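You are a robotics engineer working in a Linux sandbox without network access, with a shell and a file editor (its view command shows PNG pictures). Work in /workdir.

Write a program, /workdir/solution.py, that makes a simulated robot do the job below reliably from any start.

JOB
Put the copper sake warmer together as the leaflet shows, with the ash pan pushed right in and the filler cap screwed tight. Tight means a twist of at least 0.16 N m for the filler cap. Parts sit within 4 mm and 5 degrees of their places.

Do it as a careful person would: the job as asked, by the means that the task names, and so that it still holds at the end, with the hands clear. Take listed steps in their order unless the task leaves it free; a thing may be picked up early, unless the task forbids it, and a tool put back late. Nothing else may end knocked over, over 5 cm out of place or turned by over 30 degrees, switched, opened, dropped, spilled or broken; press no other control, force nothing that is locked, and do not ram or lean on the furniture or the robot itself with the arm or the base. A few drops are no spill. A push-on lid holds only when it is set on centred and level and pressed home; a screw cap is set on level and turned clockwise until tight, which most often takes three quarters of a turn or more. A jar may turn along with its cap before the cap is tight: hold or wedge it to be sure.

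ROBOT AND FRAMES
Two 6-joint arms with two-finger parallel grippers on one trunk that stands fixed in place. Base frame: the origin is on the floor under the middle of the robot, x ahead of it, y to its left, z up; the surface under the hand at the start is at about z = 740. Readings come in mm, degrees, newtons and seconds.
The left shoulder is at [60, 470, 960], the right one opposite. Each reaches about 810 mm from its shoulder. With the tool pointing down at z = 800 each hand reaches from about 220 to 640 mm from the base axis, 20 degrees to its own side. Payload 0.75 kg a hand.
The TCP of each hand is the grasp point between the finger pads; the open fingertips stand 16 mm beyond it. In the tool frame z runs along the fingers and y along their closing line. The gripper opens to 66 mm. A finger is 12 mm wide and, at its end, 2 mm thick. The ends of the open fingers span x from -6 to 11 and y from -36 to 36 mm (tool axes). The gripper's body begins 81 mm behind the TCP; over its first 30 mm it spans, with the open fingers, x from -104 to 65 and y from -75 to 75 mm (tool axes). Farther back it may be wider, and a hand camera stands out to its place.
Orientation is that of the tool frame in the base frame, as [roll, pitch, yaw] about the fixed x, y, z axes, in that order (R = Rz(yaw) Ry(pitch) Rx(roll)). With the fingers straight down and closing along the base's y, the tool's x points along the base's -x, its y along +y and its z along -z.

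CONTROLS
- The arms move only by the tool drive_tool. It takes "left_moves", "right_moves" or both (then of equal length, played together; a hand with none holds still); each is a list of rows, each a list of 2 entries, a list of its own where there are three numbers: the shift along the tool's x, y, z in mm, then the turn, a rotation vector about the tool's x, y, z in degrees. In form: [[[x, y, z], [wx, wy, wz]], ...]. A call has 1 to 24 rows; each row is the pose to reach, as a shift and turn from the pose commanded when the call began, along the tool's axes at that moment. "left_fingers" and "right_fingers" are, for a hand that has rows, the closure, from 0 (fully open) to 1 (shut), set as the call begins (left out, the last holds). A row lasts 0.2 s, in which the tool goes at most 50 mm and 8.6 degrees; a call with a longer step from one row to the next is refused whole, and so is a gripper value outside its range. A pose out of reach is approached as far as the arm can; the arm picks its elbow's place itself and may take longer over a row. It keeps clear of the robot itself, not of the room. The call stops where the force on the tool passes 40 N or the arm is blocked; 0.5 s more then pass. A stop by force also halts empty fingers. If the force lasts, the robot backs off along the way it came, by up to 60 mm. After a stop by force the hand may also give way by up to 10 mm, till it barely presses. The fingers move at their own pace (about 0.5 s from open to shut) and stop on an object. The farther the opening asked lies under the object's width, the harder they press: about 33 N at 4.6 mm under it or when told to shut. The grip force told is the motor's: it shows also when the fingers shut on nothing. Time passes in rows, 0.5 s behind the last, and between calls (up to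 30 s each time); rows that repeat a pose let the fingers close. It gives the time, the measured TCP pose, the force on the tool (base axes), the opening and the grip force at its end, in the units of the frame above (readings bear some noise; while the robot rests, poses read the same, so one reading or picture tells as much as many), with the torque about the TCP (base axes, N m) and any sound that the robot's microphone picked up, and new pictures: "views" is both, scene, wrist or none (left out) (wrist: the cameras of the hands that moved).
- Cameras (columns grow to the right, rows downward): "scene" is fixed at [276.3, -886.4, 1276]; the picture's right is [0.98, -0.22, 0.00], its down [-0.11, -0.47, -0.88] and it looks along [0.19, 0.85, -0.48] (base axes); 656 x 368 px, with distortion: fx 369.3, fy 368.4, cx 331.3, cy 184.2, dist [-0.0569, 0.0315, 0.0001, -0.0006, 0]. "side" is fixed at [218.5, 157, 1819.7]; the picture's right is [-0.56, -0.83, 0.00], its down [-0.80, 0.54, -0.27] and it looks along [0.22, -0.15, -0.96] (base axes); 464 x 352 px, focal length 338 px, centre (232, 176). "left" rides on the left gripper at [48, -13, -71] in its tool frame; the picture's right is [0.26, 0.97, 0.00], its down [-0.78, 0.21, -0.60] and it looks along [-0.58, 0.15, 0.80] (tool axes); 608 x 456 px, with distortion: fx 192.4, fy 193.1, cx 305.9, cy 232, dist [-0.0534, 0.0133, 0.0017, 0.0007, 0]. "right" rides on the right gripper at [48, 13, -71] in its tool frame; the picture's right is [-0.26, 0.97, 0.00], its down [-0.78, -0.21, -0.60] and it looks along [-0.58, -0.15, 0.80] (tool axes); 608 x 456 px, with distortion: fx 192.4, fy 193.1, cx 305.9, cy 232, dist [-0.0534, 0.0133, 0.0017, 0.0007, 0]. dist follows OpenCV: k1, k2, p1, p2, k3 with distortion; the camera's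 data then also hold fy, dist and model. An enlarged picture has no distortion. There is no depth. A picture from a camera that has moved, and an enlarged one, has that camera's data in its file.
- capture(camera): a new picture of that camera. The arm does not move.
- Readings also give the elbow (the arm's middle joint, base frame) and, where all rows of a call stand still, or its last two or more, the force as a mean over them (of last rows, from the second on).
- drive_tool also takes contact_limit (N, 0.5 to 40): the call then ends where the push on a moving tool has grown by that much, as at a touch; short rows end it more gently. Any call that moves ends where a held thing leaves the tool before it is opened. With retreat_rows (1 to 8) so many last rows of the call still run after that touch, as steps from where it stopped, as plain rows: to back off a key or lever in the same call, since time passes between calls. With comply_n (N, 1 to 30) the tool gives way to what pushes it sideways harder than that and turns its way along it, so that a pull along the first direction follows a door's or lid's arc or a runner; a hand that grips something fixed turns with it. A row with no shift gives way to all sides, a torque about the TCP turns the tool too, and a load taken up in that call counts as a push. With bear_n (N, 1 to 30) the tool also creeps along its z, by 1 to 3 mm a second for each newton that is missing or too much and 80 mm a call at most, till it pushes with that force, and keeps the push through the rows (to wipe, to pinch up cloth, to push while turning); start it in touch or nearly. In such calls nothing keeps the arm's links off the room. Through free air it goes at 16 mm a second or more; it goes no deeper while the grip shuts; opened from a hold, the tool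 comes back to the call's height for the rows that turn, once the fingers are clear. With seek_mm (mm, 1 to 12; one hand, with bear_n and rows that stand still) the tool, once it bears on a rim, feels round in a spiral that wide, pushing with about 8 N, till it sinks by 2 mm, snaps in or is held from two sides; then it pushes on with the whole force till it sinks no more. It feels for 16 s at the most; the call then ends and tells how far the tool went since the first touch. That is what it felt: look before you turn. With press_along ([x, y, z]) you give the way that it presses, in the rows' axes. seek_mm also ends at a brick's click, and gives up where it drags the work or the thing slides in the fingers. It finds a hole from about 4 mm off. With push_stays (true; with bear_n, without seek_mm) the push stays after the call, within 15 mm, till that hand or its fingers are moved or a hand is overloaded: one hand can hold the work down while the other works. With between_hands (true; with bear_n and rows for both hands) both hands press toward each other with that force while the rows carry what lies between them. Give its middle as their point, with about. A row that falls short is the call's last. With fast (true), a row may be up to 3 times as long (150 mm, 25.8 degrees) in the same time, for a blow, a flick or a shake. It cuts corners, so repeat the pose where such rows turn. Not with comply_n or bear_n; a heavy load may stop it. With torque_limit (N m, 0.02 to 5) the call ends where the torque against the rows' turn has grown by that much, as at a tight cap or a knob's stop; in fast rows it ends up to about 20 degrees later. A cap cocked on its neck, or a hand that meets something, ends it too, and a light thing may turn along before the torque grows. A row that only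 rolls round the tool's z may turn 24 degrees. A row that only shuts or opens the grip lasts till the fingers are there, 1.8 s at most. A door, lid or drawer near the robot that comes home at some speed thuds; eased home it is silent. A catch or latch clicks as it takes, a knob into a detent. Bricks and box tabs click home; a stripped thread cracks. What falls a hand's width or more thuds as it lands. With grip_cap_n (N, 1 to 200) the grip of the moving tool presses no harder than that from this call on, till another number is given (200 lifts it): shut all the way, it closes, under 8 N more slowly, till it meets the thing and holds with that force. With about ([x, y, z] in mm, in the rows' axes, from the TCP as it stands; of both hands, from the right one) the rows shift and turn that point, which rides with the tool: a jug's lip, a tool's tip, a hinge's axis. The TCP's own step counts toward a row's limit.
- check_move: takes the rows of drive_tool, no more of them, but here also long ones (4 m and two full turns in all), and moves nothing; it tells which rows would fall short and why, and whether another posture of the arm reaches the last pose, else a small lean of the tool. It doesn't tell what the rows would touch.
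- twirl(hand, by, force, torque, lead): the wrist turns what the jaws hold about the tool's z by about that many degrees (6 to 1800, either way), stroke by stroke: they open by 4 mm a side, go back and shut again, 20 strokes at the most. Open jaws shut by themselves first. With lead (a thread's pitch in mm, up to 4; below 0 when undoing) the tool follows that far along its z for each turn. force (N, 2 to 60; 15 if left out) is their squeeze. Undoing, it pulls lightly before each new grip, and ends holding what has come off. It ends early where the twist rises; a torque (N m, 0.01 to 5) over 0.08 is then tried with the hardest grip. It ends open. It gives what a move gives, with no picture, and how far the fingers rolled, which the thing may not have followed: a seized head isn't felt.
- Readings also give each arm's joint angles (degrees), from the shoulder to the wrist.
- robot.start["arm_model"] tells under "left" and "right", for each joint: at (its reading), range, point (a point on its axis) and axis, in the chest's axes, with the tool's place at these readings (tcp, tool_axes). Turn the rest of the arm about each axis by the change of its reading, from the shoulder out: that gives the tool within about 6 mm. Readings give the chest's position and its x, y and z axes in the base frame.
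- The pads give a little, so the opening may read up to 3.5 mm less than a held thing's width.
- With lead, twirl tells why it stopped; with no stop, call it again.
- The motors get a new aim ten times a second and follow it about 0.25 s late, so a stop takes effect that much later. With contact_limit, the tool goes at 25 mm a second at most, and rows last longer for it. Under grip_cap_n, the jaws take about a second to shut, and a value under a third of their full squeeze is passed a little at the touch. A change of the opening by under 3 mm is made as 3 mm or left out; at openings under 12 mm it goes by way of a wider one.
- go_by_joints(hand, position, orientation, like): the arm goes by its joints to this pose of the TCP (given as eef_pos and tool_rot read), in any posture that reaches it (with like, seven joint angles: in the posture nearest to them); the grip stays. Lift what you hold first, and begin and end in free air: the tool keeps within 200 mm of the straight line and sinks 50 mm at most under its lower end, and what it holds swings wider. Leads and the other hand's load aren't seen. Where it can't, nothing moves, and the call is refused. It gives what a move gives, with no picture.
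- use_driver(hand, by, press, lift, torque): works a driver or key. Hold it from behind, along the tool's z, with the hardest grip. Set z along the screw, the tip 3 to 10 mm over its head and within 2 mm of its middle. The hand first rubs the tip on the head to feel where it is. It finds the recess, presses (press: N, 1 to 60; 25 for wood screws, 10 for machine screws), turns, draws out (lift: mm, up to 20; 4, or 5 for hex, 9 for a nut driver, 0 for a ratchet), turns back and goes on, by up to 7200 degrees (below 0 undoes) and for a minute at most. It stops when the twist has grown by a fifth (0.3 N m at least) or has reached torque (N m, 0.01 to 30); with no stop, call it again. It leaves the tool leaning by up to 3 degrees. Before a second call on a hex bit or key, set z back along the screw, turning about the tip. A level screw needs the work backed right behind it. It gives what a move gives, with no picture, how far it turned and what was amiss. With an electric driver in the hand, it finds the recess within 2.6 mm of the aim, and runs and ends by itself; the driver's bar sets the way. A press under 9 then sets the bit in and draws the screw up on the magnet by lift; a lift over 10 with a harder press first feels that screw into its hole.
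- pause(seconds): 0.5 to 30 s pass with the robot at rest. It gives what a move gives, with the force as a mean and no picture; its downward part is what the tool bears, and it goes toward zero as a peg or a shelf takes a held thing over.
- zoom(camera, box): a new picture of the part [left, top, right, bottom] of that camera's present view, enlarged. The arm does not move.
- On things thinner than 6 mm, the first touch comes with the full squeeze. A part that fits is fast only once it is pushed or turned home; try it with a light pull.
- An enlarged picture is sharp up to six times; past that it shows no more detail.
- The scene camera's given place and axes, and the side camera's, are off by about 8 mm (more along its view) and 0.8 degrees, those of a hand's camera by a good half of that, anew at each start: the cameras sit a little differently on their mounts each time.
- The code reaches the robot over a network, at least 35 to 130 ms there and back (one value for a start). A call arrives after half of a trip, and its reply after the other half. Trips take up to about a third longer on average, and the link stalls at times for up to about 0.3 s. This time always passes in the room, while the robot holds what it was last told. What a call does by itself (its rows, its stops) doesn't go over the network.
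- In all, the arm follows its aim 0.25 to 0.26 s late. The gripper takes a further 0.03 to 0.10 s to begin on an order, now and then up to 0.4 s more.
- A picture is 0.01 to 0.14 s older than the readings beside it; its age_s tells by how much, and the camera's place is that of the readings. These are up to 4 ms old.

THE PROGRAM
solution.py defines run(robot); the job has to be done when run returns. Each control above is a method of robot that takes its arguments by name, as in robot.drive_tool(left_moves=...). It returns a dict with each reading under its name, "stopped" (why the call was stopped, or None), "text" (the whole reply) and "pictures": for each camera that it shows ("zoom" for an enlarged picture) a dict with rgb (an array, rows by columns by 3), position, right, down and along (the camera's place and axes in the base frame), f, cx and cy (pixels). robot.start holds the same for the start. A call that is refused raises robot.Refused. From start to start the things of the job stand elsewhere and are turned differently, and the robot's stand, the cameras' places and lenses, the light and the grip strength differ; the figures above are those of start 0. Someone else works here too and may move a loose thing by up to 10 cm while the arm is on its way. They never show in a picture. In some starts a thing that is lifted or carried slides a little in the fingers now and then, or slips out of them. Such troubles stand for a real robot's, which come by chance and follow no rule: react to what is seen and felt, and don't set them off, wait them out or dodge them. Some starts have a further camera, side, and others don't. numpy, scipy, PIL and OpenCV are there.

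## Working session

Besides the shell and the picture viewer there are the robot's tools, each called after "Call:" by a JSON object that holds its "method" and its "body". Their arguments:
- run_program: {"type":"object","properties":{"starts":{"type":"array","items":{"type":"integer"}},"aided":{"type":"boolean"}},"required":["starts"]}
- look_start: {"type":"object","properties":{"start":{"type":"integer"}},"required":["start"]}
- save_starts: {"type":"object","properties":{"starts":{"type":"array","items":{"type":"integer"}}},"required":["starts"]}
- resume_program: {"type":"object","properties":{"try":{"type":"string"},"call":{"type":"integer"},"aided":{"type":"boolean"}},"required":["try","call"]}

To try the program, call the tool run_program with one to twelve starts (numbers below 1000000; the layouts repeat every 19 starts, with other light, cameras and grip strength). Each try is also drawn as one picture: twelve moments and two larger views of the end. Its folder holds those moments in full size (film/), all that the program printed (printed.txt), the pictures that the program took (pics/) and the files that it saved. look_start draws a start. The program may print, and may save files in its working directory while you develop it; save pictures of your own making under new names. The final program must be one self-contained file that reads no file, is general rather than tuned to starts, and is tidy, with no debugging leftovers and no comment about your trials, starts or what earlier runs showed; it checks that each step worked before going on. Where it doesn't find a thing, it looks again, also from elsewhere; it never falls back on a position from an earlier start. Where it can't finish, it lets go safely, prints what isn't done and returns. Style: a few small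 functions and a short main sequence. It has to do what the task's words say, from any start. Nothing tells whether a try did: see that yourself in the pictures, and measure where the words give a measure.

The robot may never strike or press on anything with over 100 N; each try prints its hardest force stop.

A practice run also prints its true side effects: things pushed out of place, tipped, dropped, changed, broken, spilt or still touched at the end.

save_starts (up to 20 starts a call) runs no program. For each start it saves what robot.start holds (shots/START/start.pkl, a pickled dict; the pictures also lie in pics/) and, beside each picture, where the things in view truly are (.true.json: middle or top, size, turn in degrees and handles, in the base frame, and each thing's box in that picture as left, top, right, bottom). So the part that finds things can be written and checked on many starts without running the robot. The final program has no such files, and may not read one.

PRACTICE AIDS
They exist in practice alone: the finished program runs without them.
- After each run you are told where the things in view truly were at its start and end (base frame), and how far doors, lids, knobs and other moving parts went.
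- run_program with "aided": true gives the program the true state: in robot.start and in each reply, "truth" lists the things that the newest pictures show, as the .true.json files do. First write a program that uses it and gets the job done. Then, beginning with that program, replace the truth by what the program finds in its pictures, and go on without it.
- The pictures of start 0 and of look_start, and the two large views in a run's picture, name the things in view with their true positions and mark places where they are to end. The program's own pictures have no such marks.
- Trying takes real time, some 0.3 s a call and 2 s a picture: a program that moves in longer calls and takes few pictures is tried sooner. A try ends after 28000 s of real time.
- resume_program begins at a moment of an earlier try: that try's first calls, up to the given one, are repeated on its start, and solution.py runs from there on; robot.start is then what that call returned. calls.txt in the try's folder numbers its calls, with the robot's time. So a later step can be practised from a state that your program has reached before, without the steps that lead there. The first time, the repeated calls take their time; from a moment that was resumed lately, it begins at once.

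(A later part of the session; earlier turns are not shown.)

```bash
cd /workdir && wc -l src/* && cat src/a_geometry.py src/b_shapes.py
```

```text
  107 src/a_geometry.py
  173 src/b_shapes.py
  168 src/c_vision.py
   90 src/d_belief.py
  212 src/e_arm.py
  168 src/f_cell.py
  164 src/g_hands.py
   74 src/h_body.py
  224 src/i_job.py
 1380 total
"""Puts the copper sake warmer together with two soft arms and their hand cameras.

Lengths are in mm and angles in degrees. A pose is a 4 x 4 matrix; a twist is a shift and a
rotation vector. Every part is known by its edges. One Kalman filter holds the poses of the parts
together with the errors of the arms' readings, and each picture corrects both.
"""
import itertools
from collections import namedtuple
from functools import partial

import cv2
import numpy as np
from numpy.linalg import inv, norm, solve
from scipy.spatial import ConvexHull
from scipy.spatial.transform import Rotation

TABLE = 740.0
UP = np.array([0.0, 0.0, 1.0])
TILTS, STEEP_TILTS = range(0, 50, 5), range(0, 70, 5)
RANDOM = np.random.default_rng(0)


class Setback(Exception):
    """Something did not go as it should."""


class Missing(Setback):
    def __init__(self, part):
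        super().__init__(f"the {part.name} is not where it was")
        self.part = part


# ---------------------------------------------------------------- geometry

def pose(shift=(0, 0, 0), turn=(0, 0, 0)):
    T = np.eye(4)
    T[:3, :3] = cv2.Rodrigues(np.radians(np.array(turn, float)))[0]
    T[:3, 3] = shift
    return T


def rotvec(T):
    return Rotation.from_matrix(T[:3, :3]).as_rotvec(degrees=True)


def apply(T, points):
    return np.asarray(points, float) @ T[:3, :3].T + T[:3, 3]


def unit(v):
    return v / (norm(v, axis=-1, keepdims=True) + 1e-9)


def heading(v):
    return np.degrees(np.arctan2(v[1], v[0]))


def wrap(angle, period=360):
    return (angle + period / 2) % period - period / 2


def nudge(d):
    return pose(d[:3], d[3:])


def gap(A, B):
    """The twist from A to B, in the axes of A."""
    D = inv(A) @ B
    return np.r_[D[:3, 3], rotvec(D)]


def twist(A, B):
    """The twist from A to B, in base axes."""
    return np.r_[B[:3, 3] - A[:3, 3], rotvec(B @ inv(A))]


def twisted(T, d):
    out = pose(turn=d[3:]) @ T
    out[:3, 3] = T[:3, 3] + d[:3]
    return out


def raised(T, height):
    return pose(UP * height) @ T


def adjoint(T):
    """Maps a twist in the frame T to the same motion in the frame above it."""
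    R = T[:3, :3]
    return np.block([[R, np.radians(np.cross(T[:3, 3], R.T).T)], [0 * R, R]])


def around(point, reach):
    return point + reach * np.vstack([np.eye(3), -np.eye(3)])


def outside(outline, points):
    """How far the nearest of some points lies outside the convex outline of others, seen from above."""
    hull = cv2.convexHull(outline[:, :2].astype(np.float32))
    return -max(cv2.pointPolygonTest(hull, point[:2], True) for point in np.atleast_2d(points).astype(float).tolist())


def best(scored):
    """The pair of a score and a choice with the highest score."""
    return max(scored, key=lambda pair: pair[0], default=(-np.inf, None))


# ---------------------------------------------------------------- shapes

class Shape:
    """Edge points with their steps along the edge, round rods, and convex solids that hide things."""

    def __init__(self, step=2.5):
        self.step, self.solids = step, []
        self.edges, self.rods, self.corners = np.zeros((0, 6)), np.zeros((0, 8)), np.zeros((0, 3))

    def line(self, *points, r=0, taper=0):
        for a, b in zip(np.array(points, float), np.array(points[1:], float)):
            n = int(norm(b - a) / self.step) + 1
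            gone = (np.arange(n)[:, None] + 0.5) / n * (b - a)
            along = np.c_[a + gone, np.tile((b - a) / n, (n, 1))]
            if r:
                self.rods = np.vstack([self.rods, np.c_[along, r + taper * norm(gone, axis=1), np.full(n, taper)]])
            else:
                self.edges = np.vstack([self.edges, along])
        return self

    def ring(self, r, z, x=0, y=0):
        a = np.linspace(0, 2 * np.pi, max(12, int(2 * np.pi * r / self.step)), endpoint=False)
        c, s = r * np.cos(a), r * np.sin(a)
        self.edges = np.vstack([self.edges, np.c_[x + c, y + s, z + 0 * a, -s * a[1], c * a[1], 0 * a]])
        return self

    def rect(self, x0, x1, y0, y1, z, r=0):
        return self.line((x0, y0, z), (x1, y0, z), (x1, y1, z), (x0, y1, z), (x0, y0, z), r=r)

    def panel(self, x0, x1, y, z0, z1):
        return self.line((x0, y, z0), (x1, y, z0), (x1, y, z1), (x0, y, z1), (x0, y, z0))

    def solid(self, points):
        self.corners = np.vstack([self.corners, points])
        self.solids.append(np.unique(ConvexHull(points).equations.round(4), axis=0))
        return self

    def block(self, x0, x1, y0, y1, z0, z1):
        return self.solid(list(itertools.product((x0, x1), (y0, y1), (z0, z1))))

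    def box(self, x0, x1, y0, y1, z0, z1, foot=True):
        for x, y in itertools.product((x0, x1), (y0, y1)):
            self.line((x, y, z0), (x, y, z1))
        if foot:
            self.rect(x0, x1, y0, y1, z0)
        return self.rect(x0, x1, y0, y1, z1).block(x0, x1, y0, y1, z0, z1)

    def rounded(self, x0, x1, y0, y1, z0, z1, r):
        x0, x1, y0, y1, z0, z1 = x0 + r, x1 - r, y0 + r, y1 - r, z0 + r, z1 - r
        for x, y in itertools.product((x0, x1), (y0, y1)):
            self.line((x, y, z0), (x, y, z1), r=r)
        self.rect(x0, x1, y0, y1, z0, r).rect(x0, x1, y0, y1, z1, r)
        return self.solid(np.vstack([around(corner, r) for corner in itertools.product((x0, x1), (y0, y1), (z0, z1))]))

    def drum(self, r, z0, z1, x=0, y=0, taper=0):
        self.line((x, y, z0), (x, y, z1), r=r, taper=taper)
        a, ends = np.arange(20) * np.pi / 10, ((r, z0), (r + taper * (z1 - z0), z1))
        return self.solid(np.vstack([np.c_[x + r * np.cos(a), y + r * np.sin(a), z + 0 * a] for r, z in ends]))

    def stress(self, feature):
        """Adds the edges of a small feature so often that it counts beside the long ones."""
        self.edges, self.rods = np.vstack([self.edges] + [feature.edges] * 4), np.vstack([self.rods] + [feature.rods] * 4)
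        return self

    def outline(self, eye):
        """The edge points, with the rods' sides as they are seen from eye."""
        points, steps, r, taper = np.hsplit(self.rods, [3, 6, 7])
        aside, rise = np.cross(unit(steps), eye - points), (unit(steps) * (eye - points)).sum(1, keepdims=True)
        lean = np.clip((r + taper * rise) / norm(aside, axis=1, keepdims=True), -1, 1)
        sides = [lean * np.cross(unit(aside), unit(steps)) + side * np.sqrt(1 - lean ** 2) * unit(aside) for side in (1, -1)]
        flare = taper * norm(steps, axis=1, keepdims=True)
        return np.vstack([self.edges] + [np.c_[points + r * out, steps + flare * out] for out in sides])

    def distance(self, points):
        return np.min([(points @ planes[:, :3].T + planes[:, 3]).max(1) for planes in self.solids], 0)

    def hides(self, points, eye, margin):
        hidden = np.zeros(len(points), bool)
        for planes in self.solids:
            a = points @ planes[:, :3].T + planes[:, 3] - margin
            b = planes[:, :3] @ eye + planes[:, 3] - margin
            t = a / (a - b + 1e-12)
            enter = np.where(a > 0, np.where(b > 0, 2, t), 0).max(1)
            hidden |= enter < np.where((b > 0) & (a <= 0), t, 1).min(1)
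        return hidden


FIRE_HOLE, NECK, BATH, TOP = -72.0, 165.5, 52.1, 126.0
LEGS = list(itertools.product((-22, 22), (-50.1, 50.1)))
WELLS, PROBE_HOLE = ((-33, 23.7), (33, 23.7)), (36, -37.3)


def body_shape():
    shape = Shape(4).box(-125.2, 125.2, -70, 70, 0, TOP, foot=False).rect(-12.2, 116.6, -61.9, 61.9, TOP)
    shape.ring(28.7, TOP, FIRE_HOLE).panel(-107.8, -36.3, -70, 11.4, 38.7)
    shape.panel(17, 87.1, -70, 49.3, 85.3).panel(19.3, 84.8, -70, 51.6, 83)
    for x, y in LEGS:
        shape.ring(3.4, TOP, FIRE_HOLE + x, y)
    shape.drum(10.5, TOP, 137, NECK).ring(9.4, 138.2, NECK).drum(15, 121, TOP, NECK).ring(15, TOP, NECK)
    return shape.block(125, NECK + 13, -12, 12, 70, 121)


def pan_shape():
    shape = Shape().rect(-32.1, 32.1, -19.2, 70.6, 24.6).panel(-31.8, 31.8, 77.3, 0, 24.6)
    for x, z in itertools.product((-35.4, 35.4), (0, 24.6)):
        shape.line((x, -22.6, z), (x, 74, z))
    plan = ((35.4, -22.6), (35.4, 74), (31.8, 77.3))
    shape.solid([(side * x, y, z) for side in (-1, 1) for x, y in plan for z in (0, 24.6)])
    return shape.box(-40, 40, -25.4, -22.6, 0, 30.8).rounded(-8, 8, -70, -25.4, 0, 24.1, 2.9)


def pot_shape():
    return Shape().drum(28, 1, 75.5).ring(28, 75.5).ring(23.3, 76).ring(28, 1)


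def briquette_shape():
    return Shape().drum(22.1, 0, 45.7).ring(22.1, 45.7).ring(22.1, 0).ring(2.8, 45.7)


def grill_shape():
    shape = Shape().box(-27, 27, -56, 56, 54, 64).rect(-22, 22, -45.1, 45.1, 64)
    for x, y in LEGS:
        shape.drum(2.85, 0.5, 54, x, y).ring(2.4, 0.5, x, y)
    return shape


def cover_shape(seated=False):
    """The rim of the seated cover is copper on copper and does not show."""
    shape = (Shape.block if seated else Shape.box)(Shape(), -68.8, 68.8, -66.9, 66.9, 7.6, 10)
    shape.rounded(-44, -1.2, -35.9, -22.3, 10, 33.3, 2.5).ring(24.8, 10, *WELLS[0]).ring(24.8, 10, *WELLS[1])
    return shape.stress(Shape().ring(3, 10, *PROBE_HOLE))


def beaker_shape():
    return Shape().drum(24, 1.5, 115.7).ring(24, 115.7).ring(21, 116).ring(24, 1.5)


def lid_shape():
    return Shape(2).drum(25, 7, 11).ring(25, 7).ring(25, 11).ring(23, 13).drum(7, 13, 27).ring(7, 13).ring(6, 29)


def thermometer_shape():
    shape = Shape(2).drum(18, 70, 83).ring(17.8, 70).ring(18, 83).ring(15.8, 84).drum(2.45, 4, 70)
    return shape.stress(Shape().drum(0.6, 0, 4, taper=0.46)).block(-0.5, 0.5, -0.5, 0.5, 0, 4)


def cap_shape():
    return Shape(2).drum(15.9, 1, 17).ring(15.9, 1).ring(15.9, 17).ring(13.9, 19)


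def finger_shape(opening):
    shape = Shape(1.5)
    for side in (-1, 1):
        def at(x, y, z):
            return x, side * (opening / 2 + y), z
        shape.line(at(-15.9, 3.5, -24.6), at(-2.8, 0, 16.4), at(7.3, 0, 16.4), at(16.1, 3.1, -24.6))
        shape.line(at(7.3, 1.1, 16.4), at(16.4, 17.3, -24.6))
        section = ((7.2, 16.3, 0.1, 1), (-2.7, 16.3, 0.1, 1), (19, -39, 4.4, 22.5), (-20, -39, 4.9, 22.5))
        shape.solid([at(x, y, z) for x, z, inner, outer in section for y in (inner, outer)])
        shape.solid([at(x, y, z) for x in (-25, 25) for y in (6, 32) for z in (-85, -42)])
    return shape.block(-30, 30, -75, 75, -125, -81)


def hand_points(opening):
    """Points on the outside of the fingers, the gripper's body, the camera and the wrist."""
    fingers = [(2 + x * (5 + 0.27 * back), side * (opening / 2 + y * (1 + 0.4 * back)), 16 - back)
               for back, x, y, side in itertools.product(range(0, 70, 11), (-1, 1), (0, 1), (-1, 1))]
    return np.array([*fingers, *itertools.product((-28, 0, 28), range(-75, 76, 25), [-81]),
                     *itertools.product((45, 68), (-25, 0, 25), (-68, -95)),
                     *itertools.product((-104, -65), (-30, 0, 30), [-95]),
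                     *itertools.product((-35, 35), (-35, 35), (-130, -170, -210))])
```

```bash
cd /workdir && cat src/c_vision.py src/d_belief.py
```

```text
# ---------------------------------------------------------------- pictures

class View:
    """An undistorted picture, with the arm's reading at that moment."""

    def __init__(self, picture, arm):
        self.rgb, self.f, self.centre = picture["rgb"], picture["f"], np.array([picture["cx"], picture["cy"]])
        self.size = np.array(self.rgb.shape[1::-1])
        self.tone = cv2.GaussianBlur(np.log(self.rgb.astype(np.float32) + 25), (0, 0), 0.8)
        self.arm, self.reading, self.fields = arm, arm.latest, {}
        self.T = arm.camera.world

    def pixels(self, points):
        return points[..., :2] / np.maximum(points[..., 2:], 1) * self.f + self.centre

    def contains(self, points):
        pixels = self.pixels(points)
        return (points[..., 2] > 15) & (pixels > 3).all(-1) & (pixels < self.size - 4).all(-1)

    def shows(self, points):
        """Whether points of the base frame lie in the picture, short of the fingers."""
        points = apply(inv(self.T), points)
        return self.contains(points) & (points[..., 1] < -0.1 * points[..., 2])

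    def field(self, blur):
        if blur not in self.fields:
            self.fields[blur] = edge_field(self.tone, blur)
        return self.fields[blur]

    def linearise(self, edges, T):
        """The pixels of edge points, the normals and weights there, and the pixels' change with a twist of T."""
        points = apply(T, edges[:, :3])
        slope = np.concatenate([np.tile(np.eye(2), (len(points), 1, 1)), -points[:, :2, None] / points[:, 2:, None]], 2)
        slope = slope * self.f / points[:, 2:, None] @ T[:3, :3]
        tangents = (slope @ edges[:, 3:, None])[..., 0]
        change = np.concatenate([slope, np.radians(np.cross(edges[:, None, :3], slope))], 2)
        return self.pixels(points), unit(tangents[:, ::-1] * [1, -1]), np.minimum(1, norm(tangents, axis=1) / 5), change


def sample(image, pixels):
    return cv2.remap(image, pixels.astype(np.float32), None, cv2.INTER_LINEAR, borderMode=cv2.BORDER_REPLICATE)


def doubled(normals):
    """Directions with their angle doubled, so that opposite ones count alike."""
    return np.stack([normals[..., 0] ** 2 - normals[..., 1] ** 2, 2 * normals[..., 0] * normals[..., 1]], -1)


def edge_field(tone, blur):
    smooth = cv2.GaussianBlur(tone, (0, 0), blur)
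    gradient = np.stack([cv2.Sobel(smooth, -1, 1, 0), cv2.Sobel(smooth, -1, 0, 1)], -1) / 8
    return doubled(gradient).sum(2) / ((gradient ** 2).sum((2, 3))[..., None] + 0.0015 / blur ** 1.5)


def visible(view, shape, T, screens):
    """The edge points of a shape at T, in the camera's frame, that none of the screens hides."""
    eye = inv(T)[:3, 3]
    edges = shape.outline(eye)
    edges = edges[view.contains(apply(T, edges[:, :3]))]
    edges = edges[~shape.hides(edges[:, :3], eye, -0.15)]
    for screen, back in screens:
        edges = edges[~screen.hides(apply(back @ T, edges[:, :3]), back[:3, 3], 1.5)]
    return edges


def guesses(view, edges, T, spread, count):
    """Twists of T, drawn from the covariance spread, at which the edges lie best on the picture's."""
    pixels, normals, weights, change = view.linearise(edges[::len(edges) // 150 + 1], T)
    scatter = np.linalg.cholesky(spread + 1e-9 * np.eye(6))
    change = change @ scatter
    blurred = np.sqrt((change ** 2).sum((1, 2)).mean())
    leaders = np.zeros((1, 6))
    for width in (1.2, 0.4, 0.15):
        drawn = np.vstack([leaders, np.resize(leaders, (1500, 6)) + RANDOM.normal(0, width, (1500, 6))])
        field = view.field(int(np.clip(blurred * width / 7, 1, 4)))
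        found = sample(field, pixels + (drawn @ change.reshape(-1, 6).T).reshape(len(drawn), -1, 2))
        merit = np.einsum("ijk,jk->i", found, doubled(normals) * weights[:, None]) / weights.sum() - 0.002 * (drawn ** 2).sum(1)
        leaders = drawn[np.argsort(-merit)[:300]]
        across = leaders @ np.einsum("ij,ijk->ki", normals, change)
        kept = [0]
        for k in range(len(leaders)):
            if len(kept) < 15 and abs(across[kept] - across[k]).mean(1).min() > 2:
                kept.append(k)
        leaders = leaders[kept]
    return leaders[:count] @ scatter.T


def edge_peaks(view, pixels, normals, reach):
    """Places and strengths of the picture's edges along each normal."""
    steps = np.arange(-reach - 2, reach + 3)[:, None] * normals[:, None] + pixels[:, None]
    aside = normals[:, None, ::-1] * [1, -1]
    left, right = (sum(sample(view.tone, steps + side * k * aside) for k in (0.7, 2.3)) / 2 for side in (-1, 1))
    slope = norm((left + right)[:, 2:] - (left + right)[:, :-2], axis=2) / 4
    slant = norm(left - right, axis=2)[:, 2:-2] / 3
    a, b, c = slope[:, :-2], slope[:, 1:-1], slope[:, 2:]
    peak = (b >= a) & (b > c)
    places = np.arange(-reach, reach + 1) + peak * 0.5 * (a - c) / np.minimum(a - 2 * b + c, -1e-9)
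    return places, peak * b ** 2 / (b ** 2 + 0.02 ** 2 + 5 * slant ** 2)


def fit(view, edges, T, prior, spread, scales):
    """Pulls the edges onto the picture's. Gives the pose, the share that matches, and the information won."""
    stiffness = inv(spread + 1e-9 * np.eye(6))
    fine = max(0.7, 0.25 * view.f / np.median(apply(T, edges[:, :3])[:, 2]))
    for scale in np.array(scales) * fine:
        pixels, normals, weights, change = view.linearise(edges, T)
        places, strengths = edge_peaks(view, pixels, normals, int(2.5 * scale) + 2)
        J, d, pull = np.einsum("ij,ijk->ik", normals, change), np.zeros(6), stiffness @ gap(T, prior)
        for _ in range(4):
            miss = places - (J @ d)[:, None]
            near = strengths * np.exp(-0.5 * (miss / scale) ** 2)
            weighted = J.T * weights / (near.sum(1) + 0.25) / (3 * scale ** 2)
            information = weighted * near.sum(1) @ J
            d = solve(stiffness + information, pull + weighted @ (near * places).sum(1))
        T = T @ nudge(d)
    matched = (strengths * np.exp(-0.5 * (miss / (1.4 * fine)) ** 2)).max(1)
    facing = weights[:, None] * (1.1 + doubled(normals) @ unit(np.array([[1, 0], [1, 1], [0, 1], [-1, 1]])).T)
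    facing = np.c_[facing, 2.2 * weights[:, None] - facing]
    return T, (np.average(matched, weights=weights) + (matched @ facing / facing.sum(0)).min()) / 2, information


def best_fit(view, shape, prior, spread, screens, least=25):
    """The best of several fits round the prior, or None if too few of the shape's edge points are in view."""
    edges = visible(view, shape, prior, screens)
    if len(edges) < least:
        return None
    scales = np.minimum((3, 2, 1.3, 1), 1 + np.sqrt(np.trace(spread[:3, :3])) / 2)
    fits = [fit(view, edges, prior @ nudge(d), prior, spread, scales) for d in guesses(view, edges, prior, spread, 4)]
    stiffness = inv(spread + 1e-9 * np.eye(6))
    T = max(fits, key=lambda f: f[1] - 0.002 * gap(prior, f[0]) @ stiffness @ gap(prior, f[0]))[0]
    edges = visible(view, shape, T, screens)
    return fit(view, edges, T, prior, spread, (1.3, 1, 1)) if len(edges) >= least else None


def top_view(views, height, corner, size, blur):
    """The views' edges laid onto a level plane, in cells of 2 mm."""
    x, y = np.meshgrid(*(corner[k] + 2.0 * np.arange(size[k]) for k in (0, 1)))
    grid = np.stack([x, y, 0 * x + height], -1)
    total, count = 0, 0
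    for view in views:
        points = apply(inv(view.T), grid)
        weight = view.shows(grid) * np.minimum(1, view.f / 0.7 / np.maximum(points[..., 2], 1)) ** 2
        total = total + weight[..., None] * edge_field(sample(view.tone, view.pixels(points)), blur)
        count = count + weight[..., None]
    return (total / (count + 0.5)).astype(np.float32)


def spots(views, part, corner, size, blur=1):
    """Poses on the table where the part's top edges show in the views, the best first."""
    field = top_view(views, TABLE + part.foot + part.level, corner, size, blur)
    edges = part.shape.edges[abs(part.shape.edges[:, 2] - part.level) < 3.5]
    half = int(norm(edges[:, :2], axis=1).max() / 2) + 2
    yaws = np.arange(0, part.period, 120 * blur / half) if part.period else [0]
    merit, turn = np.full(field.shape[:2], -1.0), np.zeros(field.shape[:2])
    for yaw in yaws:
        R = pose(turn=UP * yaw)[:2, :2]
        columns, rows = (edges[:, :2] @ R.T / 2 + half).round().astype(int).T
        kernel = np.zeros((2 * half + 1, 2 * half + 1, 2), np.float32)
        np.add.at(kernel, (rows, columns), -doubled(unit(edges[:, 3:])[:, :2] @ R.T) / len(edges))
        score = sum(cv2.filter2D(field[..., k], -1, kernel[..., k], borderType=cv2.BORDER_CONSTANT) for k in (0, 1))
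        turn[score > merit] = yaw
        merit = np.maximum(merit, score)
    rows, columns = np.nonzero(merit == cv2.dilate(merit, np.ones((9, 9))))
    order = np.argsort(-merit[rows, columns])[:25]
    return [(merit[r, c], pose((corner[0] + 2 * c, corner[1] + 2 * r, TABLE + part.foot), UP * turn[r, c]))
            for r, c in zip(rows[order], columns[order])]


# ---------------------------------------------------------------- what is where

class Belief:
    """A Kalman filter over the errors of all its members."""

    def __init__(self):
        self.P, self.members = np.zeros((0, 0)), []

    def join(self, member, doubt):
        member.span = slice(len(self.P), len(self.P) + len(doubt))
        self.members.append(member)
        self.P = np.pad(self.P, (0, len(doubt)))
        self.forget(member.span, doubt)

    def forget(self, span, doubt, keep=0.0):
        self.P[span] *= keep
        self.P[:, span] *= keep
        self.P[span, span] += (1 - keep ** 2) * np.diag(np.square(doubt, dtype=float))

    def learn(self, G, d, information, flaws):
        """Takes in a fit that moved a pose by the twist d. G: how the pose depends on the errors.

        flaws is the covariance of what even a sharp picture may be off by.
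        """
        spread = G @ self.P @ G.T + 1e-9 * np.eye(6)
        gain = self.P @ G.T @ inv(np.eye(6) + information @ (spread + flaws))
        correction = gain @ (inv(spread) + information) @ d
        self.P = self.P - gain @ information @ G @ self.P
        self.P = (self.P + self.P.T) / 2
        for member in self.members:
            member.correct(correction[member.span])


class Thing:
    """A rigid thing with a pose in the frame of what carries it, or in the base frame."""

    def __init__(self, belief, shape, carrier=None, T=pose(), doubt=(0,) * 6):
        self.belief, self.shape, self.carrier, self.T = belief, shape, carrier, T
        belief.join(self, doubt)

    @property
    def world(self):
        return self.T if self.carrier is None else self.carrier.world @ self.T

    def influence(self):
        """How the thing moves in the base frame with each error of the filter."""
        G = np.zeros((6, len(self.belief.P))) if self.carrier is None else self.carrier.influence()
        G[:, self.span] += adjoint(self.world)
        return G

    def correct(self, d):
        self.T = self.T @ nudge(d)

    def put(self, world, doubt, carrier=None):
        self.carrier, self.T = carrier, world if carrier is None else inv(carrier.world) @ world
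        self.belief.forget(self.span, doubt)


class Part(Thing):
    """A part, which the given arm is to fit with its fingers at one of the tilts.

    level: height of the top edges; period: the turn after which it looks the same, 0 if round;
    foot: how high it stands over the table.
    """

    def __init__(self, name, arm, shape, level, holds, period=0, foot=0, tilts=TILTS):
        super().__init__(arm.belief, shape)
        self.name, self.arm, self.holds, self.tilts = name, arm, holds, tilts
        self.level, self.period, self.foot = level, period, foot
        self.turns = [pose(turn=UP * yaw) for yaw in range(0, 360, period or 15)]
        self.radius, self.height = norm(shape.corners[:, :2], axis=1).max(), shape.corners[:, 2].max()
        self.found, self.seated, self.hold, self.origin = False, shape, None, None

    @property
    def corners(self):
        return apply(self.world, self.shape.corners)

    def loosen(self, doubt):
        """Allows for a small move: on the table a slide, elsewhere also a lean."""
        free = 0.02 if self.carrier is None else 1
        spread = doubt * np.array([1, 1, free, free, free, bool(self.period) * min(1, 60 / self.radius)])
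        self.belief.P[self.span, self.span] += np.diag(spread ** 2)

    def stand(self, world, doubt):
        """Says that the part stands on the table at about this pose."""
        upright = pose((*world[:2, 3], TABLE + self.foot), UP * heading(world[:, 0]))
        loose = 2 if self.foot else 0.1
        self.put(upright, (doubt, doubt, 2 * loose, loose, loose, min(doubt, 6) if self.period else 0.01))
```

```bash
cd /workdir && cat src/e_arm.py src/f_cell.py
```

```text
# ---------------------------------------------------------------- arms

def tool_pose(point, yaw, tilt):
    """The fingers at point, leaning by tilt toward the heading yaw, the camera behind them."""
    return pose(point, UP * yaw) @ pose(turn=(0, 180 - tilt, 0))


def camera_pose(picture):
    T = pose(picture["position"])
    T[:3, :3] = Rotation.from_matrix(np.c_[picture["right"], picture["down"], picture["along"]]).as_matrix()
    return T


class Arm:
    """An arm whose readings are off by errors of its joints, their sag, its stand, and a passing rest."""
    STEADY = (1.5, 1.5, 1.5, 3, 2.5, 3) + (0.1, 0.1, 0.3, 0.3) + (5, 5, 5, 1, 1, 0.01)
    PASSING = (0.7, 0.7, 0.7, 0.15, 0.15, 0.15)
    MOUNT = (3, 3, 6, 0.6, 0.6, 0.6)
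    FRICTION = np.array([0.12, 0.3, 0.45, 0.12, 0.15, 0.12])
    GIVE = np.degrees(np.degrees(0.001 / np.array([43, 265, 227, 78, 37, 10])))
    FLEX = np.array([0.4, 0.4, 0.4, 0.03, 0.03, 0.03])
    GAIN, TRUST = 20, 1.5

    def __init__(self, robot, belief, name):
        self.robot, self.belief, self.name = robot, belief, name
        model, picture = robot.start["arm_model"][name], robot.start["pictures"][name]
        joints = np.array(model["point"] + [model["tcp"]])[[1, 3, 5, 7]]
        self.shoulder = joints[0] + robot.start["chest position"]
        self.upper, self.fore, self.hand = norm(np.diff(joints, axis=0), axis=1)
        self.errors, self.reading, self.pressing = np.zeros(22), None, 0
        belief.join(self, self.STEADY + self.PASSING)
        self.note(robot.start)
        self.command, self.mount = self.reading, inv(self.reading) @ camera_pose(picture)
        self.lens = picture["f"], np.array([picture["cx"], picture["cy"]])
        self.picture_size, self.drawn = np.array(picture["rgb"].shape[1::-1]), self.opening
        self.camera = Thing(belief, None, self, self.mount, self.MOUNT)
        self.fingers = Thing(belief, finger_shape(self.opening), self, pose(), (1, 1, 1.5, 0.3, 0.3, 0.3))

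    def note(self, reply):
        reading = pose(reply[self.name + "_eef_pos"])
        reading[:3, :3] = Rotation.from_euler("xyz", reply[self.name + "_tool_rot"], degrees=True).as_matrix()
        self.latest = reading, -np.sign(self.shoulder[1]) * reply[self.name + "_joint angles"][4]
        self.recall(*self.latest)
        self.opening, self.wrist = reply[self.name + "_width"], reply[self.name + "_joint angles"][6]

    def recall(self, reading, roll):
        """Takes a tool pose and a forearm roll as the present ones; the passing errors fade with the way gone."""
        way = 0 if self.reading is None else norm(twist(self.reading, reading) * [1, 1, 1, 3, 3, 3])
        keep = np.exp(-way / 120)
        self.belief.forget(slice(self.span.stop - 6, self.span.stop), self.PASSING, keep)
        self.errors[-6:] *= keep
        self.reading, self.roll = reading, roll

    def limbs(self, T):
        """The elbow, which is up, the wrist, and the axis across the arm."""
        wrist = T[:3, 3] - self.hand * T[:3, 2]
        reach, out = norm(wrist - self.shoulder), unit(wrist - self.shoulder)
        across = unit(np.cross(UP, out))
        ahead = (self.upper ** 2 - self.fore ** 2 + reach ** 2) / 2 / reach
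        rise = np.sqrt(max(self.upper ** 2 - ahead ** 2, 400))
        return self.shoulder + ahead * out + rise * np.cross(out, across), wrist, across

    def posture(self, T):
        """The sine of the wrist's least bend on the way down to T, and the last joint's angle there."""
        elbow, wrist, across = self.limbs(T)
        axis = np.cross(unit(wrist - elbow), T[:3, 2])
        return norm(axis - min(0, axis @ across) * across), np.degrees(np.arccos(unit(axis) @ T[:3, 1]))

    def jacobian(self, T):
        """The tool's twist for one degree of each joint."""
        elbow, wrist, across = self.limbs(T)
        forearm = unit(wrist - elbow)
        hinge, now = np.cross(forearm, T[:3, 2]), pose(turn=forearm * self.roll)[:3, :3] @ across
        axes = np.array([UP, across, across, forearm, unit(hinge * np.sign(hinge @ now) + 0.05 * now), T[:3, 2]])
        points = np.array([self.shoulder, self.shoulder, elbow, wrist, wrist, wrist])
        return np.vstack([np.radians(np.cross(axes, T[:3, 3] - points)).T, axes.T])

    def error_model(self, reading):
        J = self.jacobian(reading)
        return np.c_[J, (J * J[2])[:, 1:5], adjoint(pose(self.shoulder - reading[:3, 3])), np.eye(6)]

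    @property
    def world(self):
        return twisted(self.reading, self.error_model(self.reading) @ self.errors)

    @property
    def load(self):
        return next((part for part in self.belief.members if isinstance(part, Part) and part.carrier is self), None)

    def influence(self):
        G = np.zeros((6, len(self.belief.P)))
        G[:, self.span] = adjoint(pose(self.world[:3, 3])) @ self.error_model(self.reading)
        return G

    def correct(self, d):
        self.errors += d

    def as_read(self, T):
        """What the arm will read when it truly stands at T."""
        guess = twisted(T, -self.error_model(T) @ self.errors)
        return twisted(T, -self.error_model(guess) @ self.errors)

    def slack(self, T):
        """How much farther the arm could stretch from the pose T."""
        wrist = T[:3, 3] - self.hand * T[:3, 2] - self.shoulder
        return min(self.upper + self.fore - 6 - norm(wrist), norm(wrist[:2]) - 170)

    def within_reach(self, T):
        """The pose, drawn toward the shoulder as far as need be."""
        inward = pose(2 * unit((self.shoulder - T[:3, 3]) * [1, 1, 0]))
        while self.slack(T) < 0 and norm((T[:3, 3] - self.shoulder)[:2]) > 400:
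            T = inward @ T
        return T

    def call(self, control, **arguments):
        reply = getattr(self.robot, control)(**arguments)
        for arm in self.belief.members:
            if isinstance(arm, Arm):
                arm.note(reply)
        if abs(self.opening - self.drawn) > 0.3:
            self.fingers.shape, self.drawn = finger_shape(self.opening), self.opening
        return reply

    def send(self, poses, **options):
        rows = []
        for before, T in zip([self.command] + poses, poses):
            way = twist(before, T)
            steps = int(max(norm(way[:3]) / 48, norm(way[3:]) / 8.3)) + 1
            rows += [gap(self.command, twisted(before, way * (k + 1) / steps)) for k in range(steps)]
        self.command = poses[-1]
        return self.call("drive_tool", **{self.name + "_moves": np.reshape(rows, (-1, 2, 3)).tolist()}, **options)

    def move(self, goal, speed=130, force=None):
        """Goes straight to a true pose. Without a force to exert, it has to get there."""
        start, way = self.world, twist(self.world, goal)
        legs = int(max(norm(way[:3]), 5.5 * norm(way[3:])) / (3.3 * speed)) + 1
        for leg in range(legs):
            aim = twisted(start, way * (leg + 1) / legs)
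            stopped = self.glide(aim, speed, force)
            if self.load and self.opening < self.load.hold.width - 4.5:
                raise Missing(self.load)
            if force is None and (stopped or norm(twist(self.world, aim)[:3]) > 30):
                raise Setback(f"the {self.name} arm does not get through")

    def glide(self, goal, speed, force):
        """One call's way. Each joint's aim leads it by its friction, and by the force to exert."""
        start, way = self.reading, twist(self.reading, self.as_read(goal))
        share = np.linspace(0, 1, min(21, int(max(norm(way[:3]), 5.5 * norm(way[3:])) / speed * 5 + 3)))
        path = [twisted(start, way * s) for s in share - 0.5 * np.sin(2 * np.pi * share) / (2 * np.pi)]
        lead, aims, turned = solve(self.jacobian(start), twist(start, self.command)), [], 0
        for before, T in zip(path, path[1:]):
            J = self.jacobian(T)
            step, friction = solve(J, twist(before, T)), self.FRICTION + [0, 0.056 * abs(J[2, 1]), 0, 0, 0, 0]
            lead, turned = np.clip(lead + self.GAIN * step, -friction, friction), turned + step
            aims.append(twisted(T, J @ (lead if force is None else lead + self.GIVE * (force @ J[:3]))))
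        stopped = self.send(aims + aims[-1:])["stopped"]
        if self.pressing or force is not None:
            pressing, passing = 0 if force is None else norm(force), slice(self.span.stop - 6, self.span.stop)
            self.belief.P[passing, passing] += np.diag(self.FLEX * (4 + abs(pressing - self.pressing))) ** 2
            self.pressing = pressing
        if stopped:
            self.command = self.reading
        elif force is None:
            J = self.jacobian(self.reading)
            seen = np.clip(solve(J, twist(self.reading, self.command)), -friction, friction)
            trust = np.minimum(1, abs(turned) / self.TRUST)
            self.command = twisted(self.reading, J @ (seen + trust * (lead - seen)))
        return stopped

    def unwind(self):
        """Takes a wrist that has turned over back to its usual posture, high over the table."""
        T = tool_pose((*self.reading[:2, 3], 1030), heading(self.reading[:3, 3] - self.shoulder), 10)
        orientation = Rotation.from_matrix(T[:3, :3]).as_euler("xyz", degrees=True).tolist()
        self.call("go_by_joints", hand=self.name, position=self.within_reach(T)[:3, 3].tolist(), orientation=orientation,
                  like=self.robot.start[self.name + "_joint angles"])
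        self.command = self.reading

    def spin(self, angle, step=12, **options):
        """Turns the last joint alone, clockwise as seen from behind the fingers."""
        turns = [*np.linspace(0, angle, int(abs(angle) / step) + 2)[1:].tolist(), float(angle)]
        reply = self.call("drive_tool", **{self.name + "_moves": [[[0, 0, 0], [0, 0, turn]] for turn in turns]}, **options)
        self.command = self.reading if reply["stopped"] else self.command @ pose(turn=UP * angle)
        return reply

    def travel(self, goal, height):
        """Goes to a pose by way of the given height."""
        for T in (self.world, goal):
            if T[2, 3] < height - 15:
                self.move(self.within_reach(raised(T, height - T[2, 3])))
        self.move(self.within_reach(goal))

    def grip(self, opening):
        self.send([self.command] * 4, **{self.name + "_fingers": float(np.clip(1 - opening / 66, 0, 1))})

    def view(self, points=None):
        """A picture enlarged onto some points of the base frame, or of all that lies before the fingers."""
        f, centre = self.lens
        middle, width = centre - [0, 0.42 * f], 2.1 * f
        if points is not None:
            seen = apply(inv(self.camera.world), points)
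            pixels = np.clip(seen[:, :2] / np.maximum(seen[:, 2:], 20) * f + centre, 0, 2 * centre)
            middle = (pixels.min(0) + pixels.max(0)) / 2
            width = np.clip((np.ptp(pixels, axis=0) * [1, 4 / 3]).max() + 30, 100, 1.9 * centre[0])
        half = width * np.array([0.5, 0.375])
        middle = np.clip(middle, half, np.maximum(half, self.picture_size - half))
        box = [int(edge) for edge in np.r_[middle - half, middle + half]]
        picture = self.robot.zoom(camera=self.name, box=box)["pictures"]["zoom"]
        self.latest = camera_pose(picture) @ inv(self.mount), self.roll
        self.recall(*self.latest)
        return View(picture, self)


# ---------------------------------------------------------------- looking

Hold = namedtuple("Hold", "point heading width opening least_tilt", defaults=[0])
SAFE = 980
STATIONS = ((430, 40, 1050, -10, 35), (370, 40, 1000, -35, 0), (520, 140, 1020, 15, 20),
            (400, 240, 1020, -45, 25), (550, 330, 1000, -10, 20), (370, 330, 1000, 10, 5))


class Scene:
    def __init__(self, robot):
        self.robot, self.belief = robot, Belief()
        self.arms = self.left, self.right = left, right = [Arm(robot, self.belief, name) for name in ("left", "right")]
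        walls = [Hold((-113, 6, 113), 90, 26, 46), Hold((121, -15, 110), 90, 8.6, 30)]
        walls += [Hold((x, -66, 110), way, 8, 30) for x, way in ((2, 180), (40, 180), (20, 0), (60, 0))]
        frame = [Hold((0, y, 60), 90, 54, 66) for y in (0, -30)]
        legs = [Hold((-22, 50.1 * side, 31), -way * side, 5.5, 24, 50) for side in (-1, 1) for way in (-15, 15, 45, 75)]
        dial = [Hold((0, 0, 80), way, 36, 50) for way in range(0, 360, 10)]
        self.body = Part("body", right, body_shape(), TOP, walls, 360)
        self.cover = Part("bath cover", right, cover_shape(), 10, [Hold((-15, -28.8, 21), 180, 13.4, 34)], 360)
        self.pan = Part("ash pan", left, pan_shape(), 26, [Hold((0, -38, 13), 90, 16, 34)], 360, tilts=(20, 25, 30))
        self.grill = Part("grill", left, grill_shape(), 64, frame + legs, 180)
        self.pot = Part("fire pot", left, pot_shape(), 76, [Hold((0, 0, 70), 0, 56, 66)])
        self.beakers = [Part("beaker", right, beaker_shape(), 116, [Hold((0, 0, 103), 0, 48, 62)]) for _ in range(2)]
        self.lids = [Part("beaker lid", right, lid_shape(), 12, [Hold((0, 0, 23), 0, 14, 34)]) for _ in range(2)]
        self.briquette = Part("briquette", left, briquette_shape(), 46, [Hold((0, 0, 42), 0, 44, 60)])
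        self.thermometer = Part("thermometer", left, thermometer_shape(), 83, dial, foot=3.5, tilts=STEEP_TILTS)
        self.cap = Part("filler cap", right, cap_shape(), 18, [Hold((-2.2, 0, 11), 0, 32, 50)], tilts=[0])
        self.cover.seated, self.thermometer.turns = cover_shape(seated=True), [pose()]
        self.parts = [member for member in self.belief.members if isinstance(member, Part)]

    def known(self):
        return [part for part in self.parts if part.found]

    def screens(self, arm, but):
        camera, things = arm.camera.world, self.known() + [self.left.fingers, self.right.fingers]
        return [(thing.shape, inv(thing.world) @ camera) for thing in things if thing is not but]

    def compare(self, view, thing, least=25):
        """Fits a thing in a view. Gives the share of its edges that match, and what there is to learn."""
        camera = view.arm.camera
        G = inv(adjoint(thing.world)) @ (thing.influence() - camera.influence())
        prior = inv(camera.world) @ thing.world
        found = best_fit(view, thing.shape, prior, G @ self.belief.P @ G.T, self.screens(view.arm, thing), least)
        if found is None:
            return None, None
        depth = 0.004 * np.r_[inv(prior)[:3, 3], 0, 0, 0]
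        return found[1], (G, gap(prior, found[0]), found[2], np.outer(depth, depth) + 0.05 ** 2 * np.eye(6))

    def match(self, view, thing, enough=0.4, least=25):
        """Corrects the belief by a thing in a view, if it is there."""
        share, lesson = self.compare(view, thing, least)
        if share is None or share < enough:
            return False
        self.belief.learn(*lesson)
        view.T = view.arm.camera.world
        return True

    def replay(self, views):
        """Goes through earlier views, each with its arm as it was read then."""
        for view in views:
            view.arm.recall(*view.reading)
            view.T = view.arm.camera.world
            yield view
        for arm in self.arms:
            arm.recall(*arm.latest)

    def support(self, part, T, views, doubt):
        """How well the nearest views bear out that the part stands at about T."""
        part.stand(T, doubt)
        middle = T[:3, 3] + UP * part.level
        views = sorted((view for view in views if view.shows(middle)), key=lambda view: norm(view.T[:3, 3] - middle))
        shares = [self.compare(view, part)[0] for view in self.replay(views[:4])]
        shares = [share for share in shares if share is not None]
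        return (sum(shares) + 0.1) / (len(shares) + 0.3)

    def vacant(self, T):
        return all(outside(other.corners, T[:2, 3]) > 12 for other in self.known() if other.carrier is None)

    def discover(self, part, views):
        """Searches the views for a part on the table."""
        part.found, blur = False, 2 if part is self.body else 1
        places = [spot for spot in spots(views, part, (200, -640), (320, 640), blur) if self.vacant(spot[1])]
        support, T = best((merit / 2 + self.support(part, T, views, 6 * blur), T) for merit, T in places[:6])
        if support > 0.55:
            part.found = True
            part.stand(T, 6 * blur)
            for view in self.replay(views):
                self.match(view, part)
        return part.found

    def tour(self, arm, stations):
        """Pictures from several stations, each matched with the things that are known."""
        views, side = [], np.sign(arm.shoulder[1])
        for x, y, z, yaw, tilt in stations:
            arm.travel(tool_pose((x, y * side, z), yaw * side, tilt), SAFE)
            views.append(arm.view())
            for thing in [arm.fingers] + self.known():
                self.match(views[-1], thing, 0.55)
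        return views

    def survey(self):
        """Finds the body, learns the arms' errors from it, and finds the other parts."""
        views = []
        for arm in self.arms:
            self.clear_for(arm)
            for station in STATIONS:
                views += self.tour(arm, [station])
                if not self.body.found:
                    self.discover(self.body, views[-1:])
        for view in self.replay(views):
            self.match(view, self.body, 0.55)
        for part in self.parts:
            if not (part.found or self.discover(part, views)):
                self.search(part)

    def search(self, part):
        """Looks for a part round its last place, then all over the table."""
        part.found, views, last = False, [], part.world[:3, 3]
        for arm in sorted((arm for arm in self.arms if not arm.load), key=lambda arm: norm(arm.shoulder - last)):
            self.clear_for(arm)
            x, y = np.clip(last[0], 400, 650), np.clip(last[1] * np.sign(arm.shoulder[1]), -50, 500)
            near = [(x - 50, y + dy, 1000, yaw, tilt) for dy, yaw, tilt in ((10, -10, 10), (70, -30, 0), (-30, 15, 5))]
            for stations in (near, [(x - 20, y + 40, z, yaw + 10, tilt + 5) for x, y, z, yaw, tilt in STATIONS]):
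                views += self.tour(arm, stations)
                if self.discover(part, views):
                    return
        raise Setback(f"the {part.name} is not to be found")

    def clear_for(self, worker):
        """Takes every arm but the worker out of the way."""
        for arm in self.arms:
            rest = tool_pose((300, arm.shoulder[1], 1050), 0, 0)
            if arm is not worker and norm(twist(arm.world, rest)[:3]) > 80:
                arm.travel(rest, SAFE)

    def recognise(self, view, thing, doubt, enough, needed):
        """Matches a thing that may have moved a little or, if much of it shows and fits clearly better, a lot."""
        before, trials = self.belief.P, []
        for widen, least, handicap in ((doubt, 14, 0), (4, 65, 0.06), (12, 65, 0.1)):
            self.belief.P = before.copy()
            thing.loosen(widen)
            share, lesson = self.compare(view, thing, least)
            if share is not None:
                trials.append((share - handicap, (self.belief.P, lesson)))
                if share > 0.6:
                    break
        share, choice = best(trials)
        self.belief.P = choice[0] if share >= enough else before
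        if share >= enough:
            self.belief.learn(*choice[1])
        elif needed or len(trials) > 1:
            raise Missing(thing)

    def look(self, arm, part, points, doubt=1.0, enough=0.4, host=None):
        """Corrects the belief by a close picture of a part, and of a host with all that it sits in, if they show."""
        view, hosts = arm.view(points), []
        while host is not None:
            host, hosts = host.carrier, [host] + hosts
        self.match(view, arm.fingers)
        for thing in sorted(hosts + [part], key=lambda thing: isinstance(thing.carrier, Part)):
            if thing is part or thing.carrier is None:
                self.recognise(view, thing, doubt, enough, thing is part)
            else:
                thing.loosen(0.1)
                self.match(view, thing, enough, 14)
        return view
```

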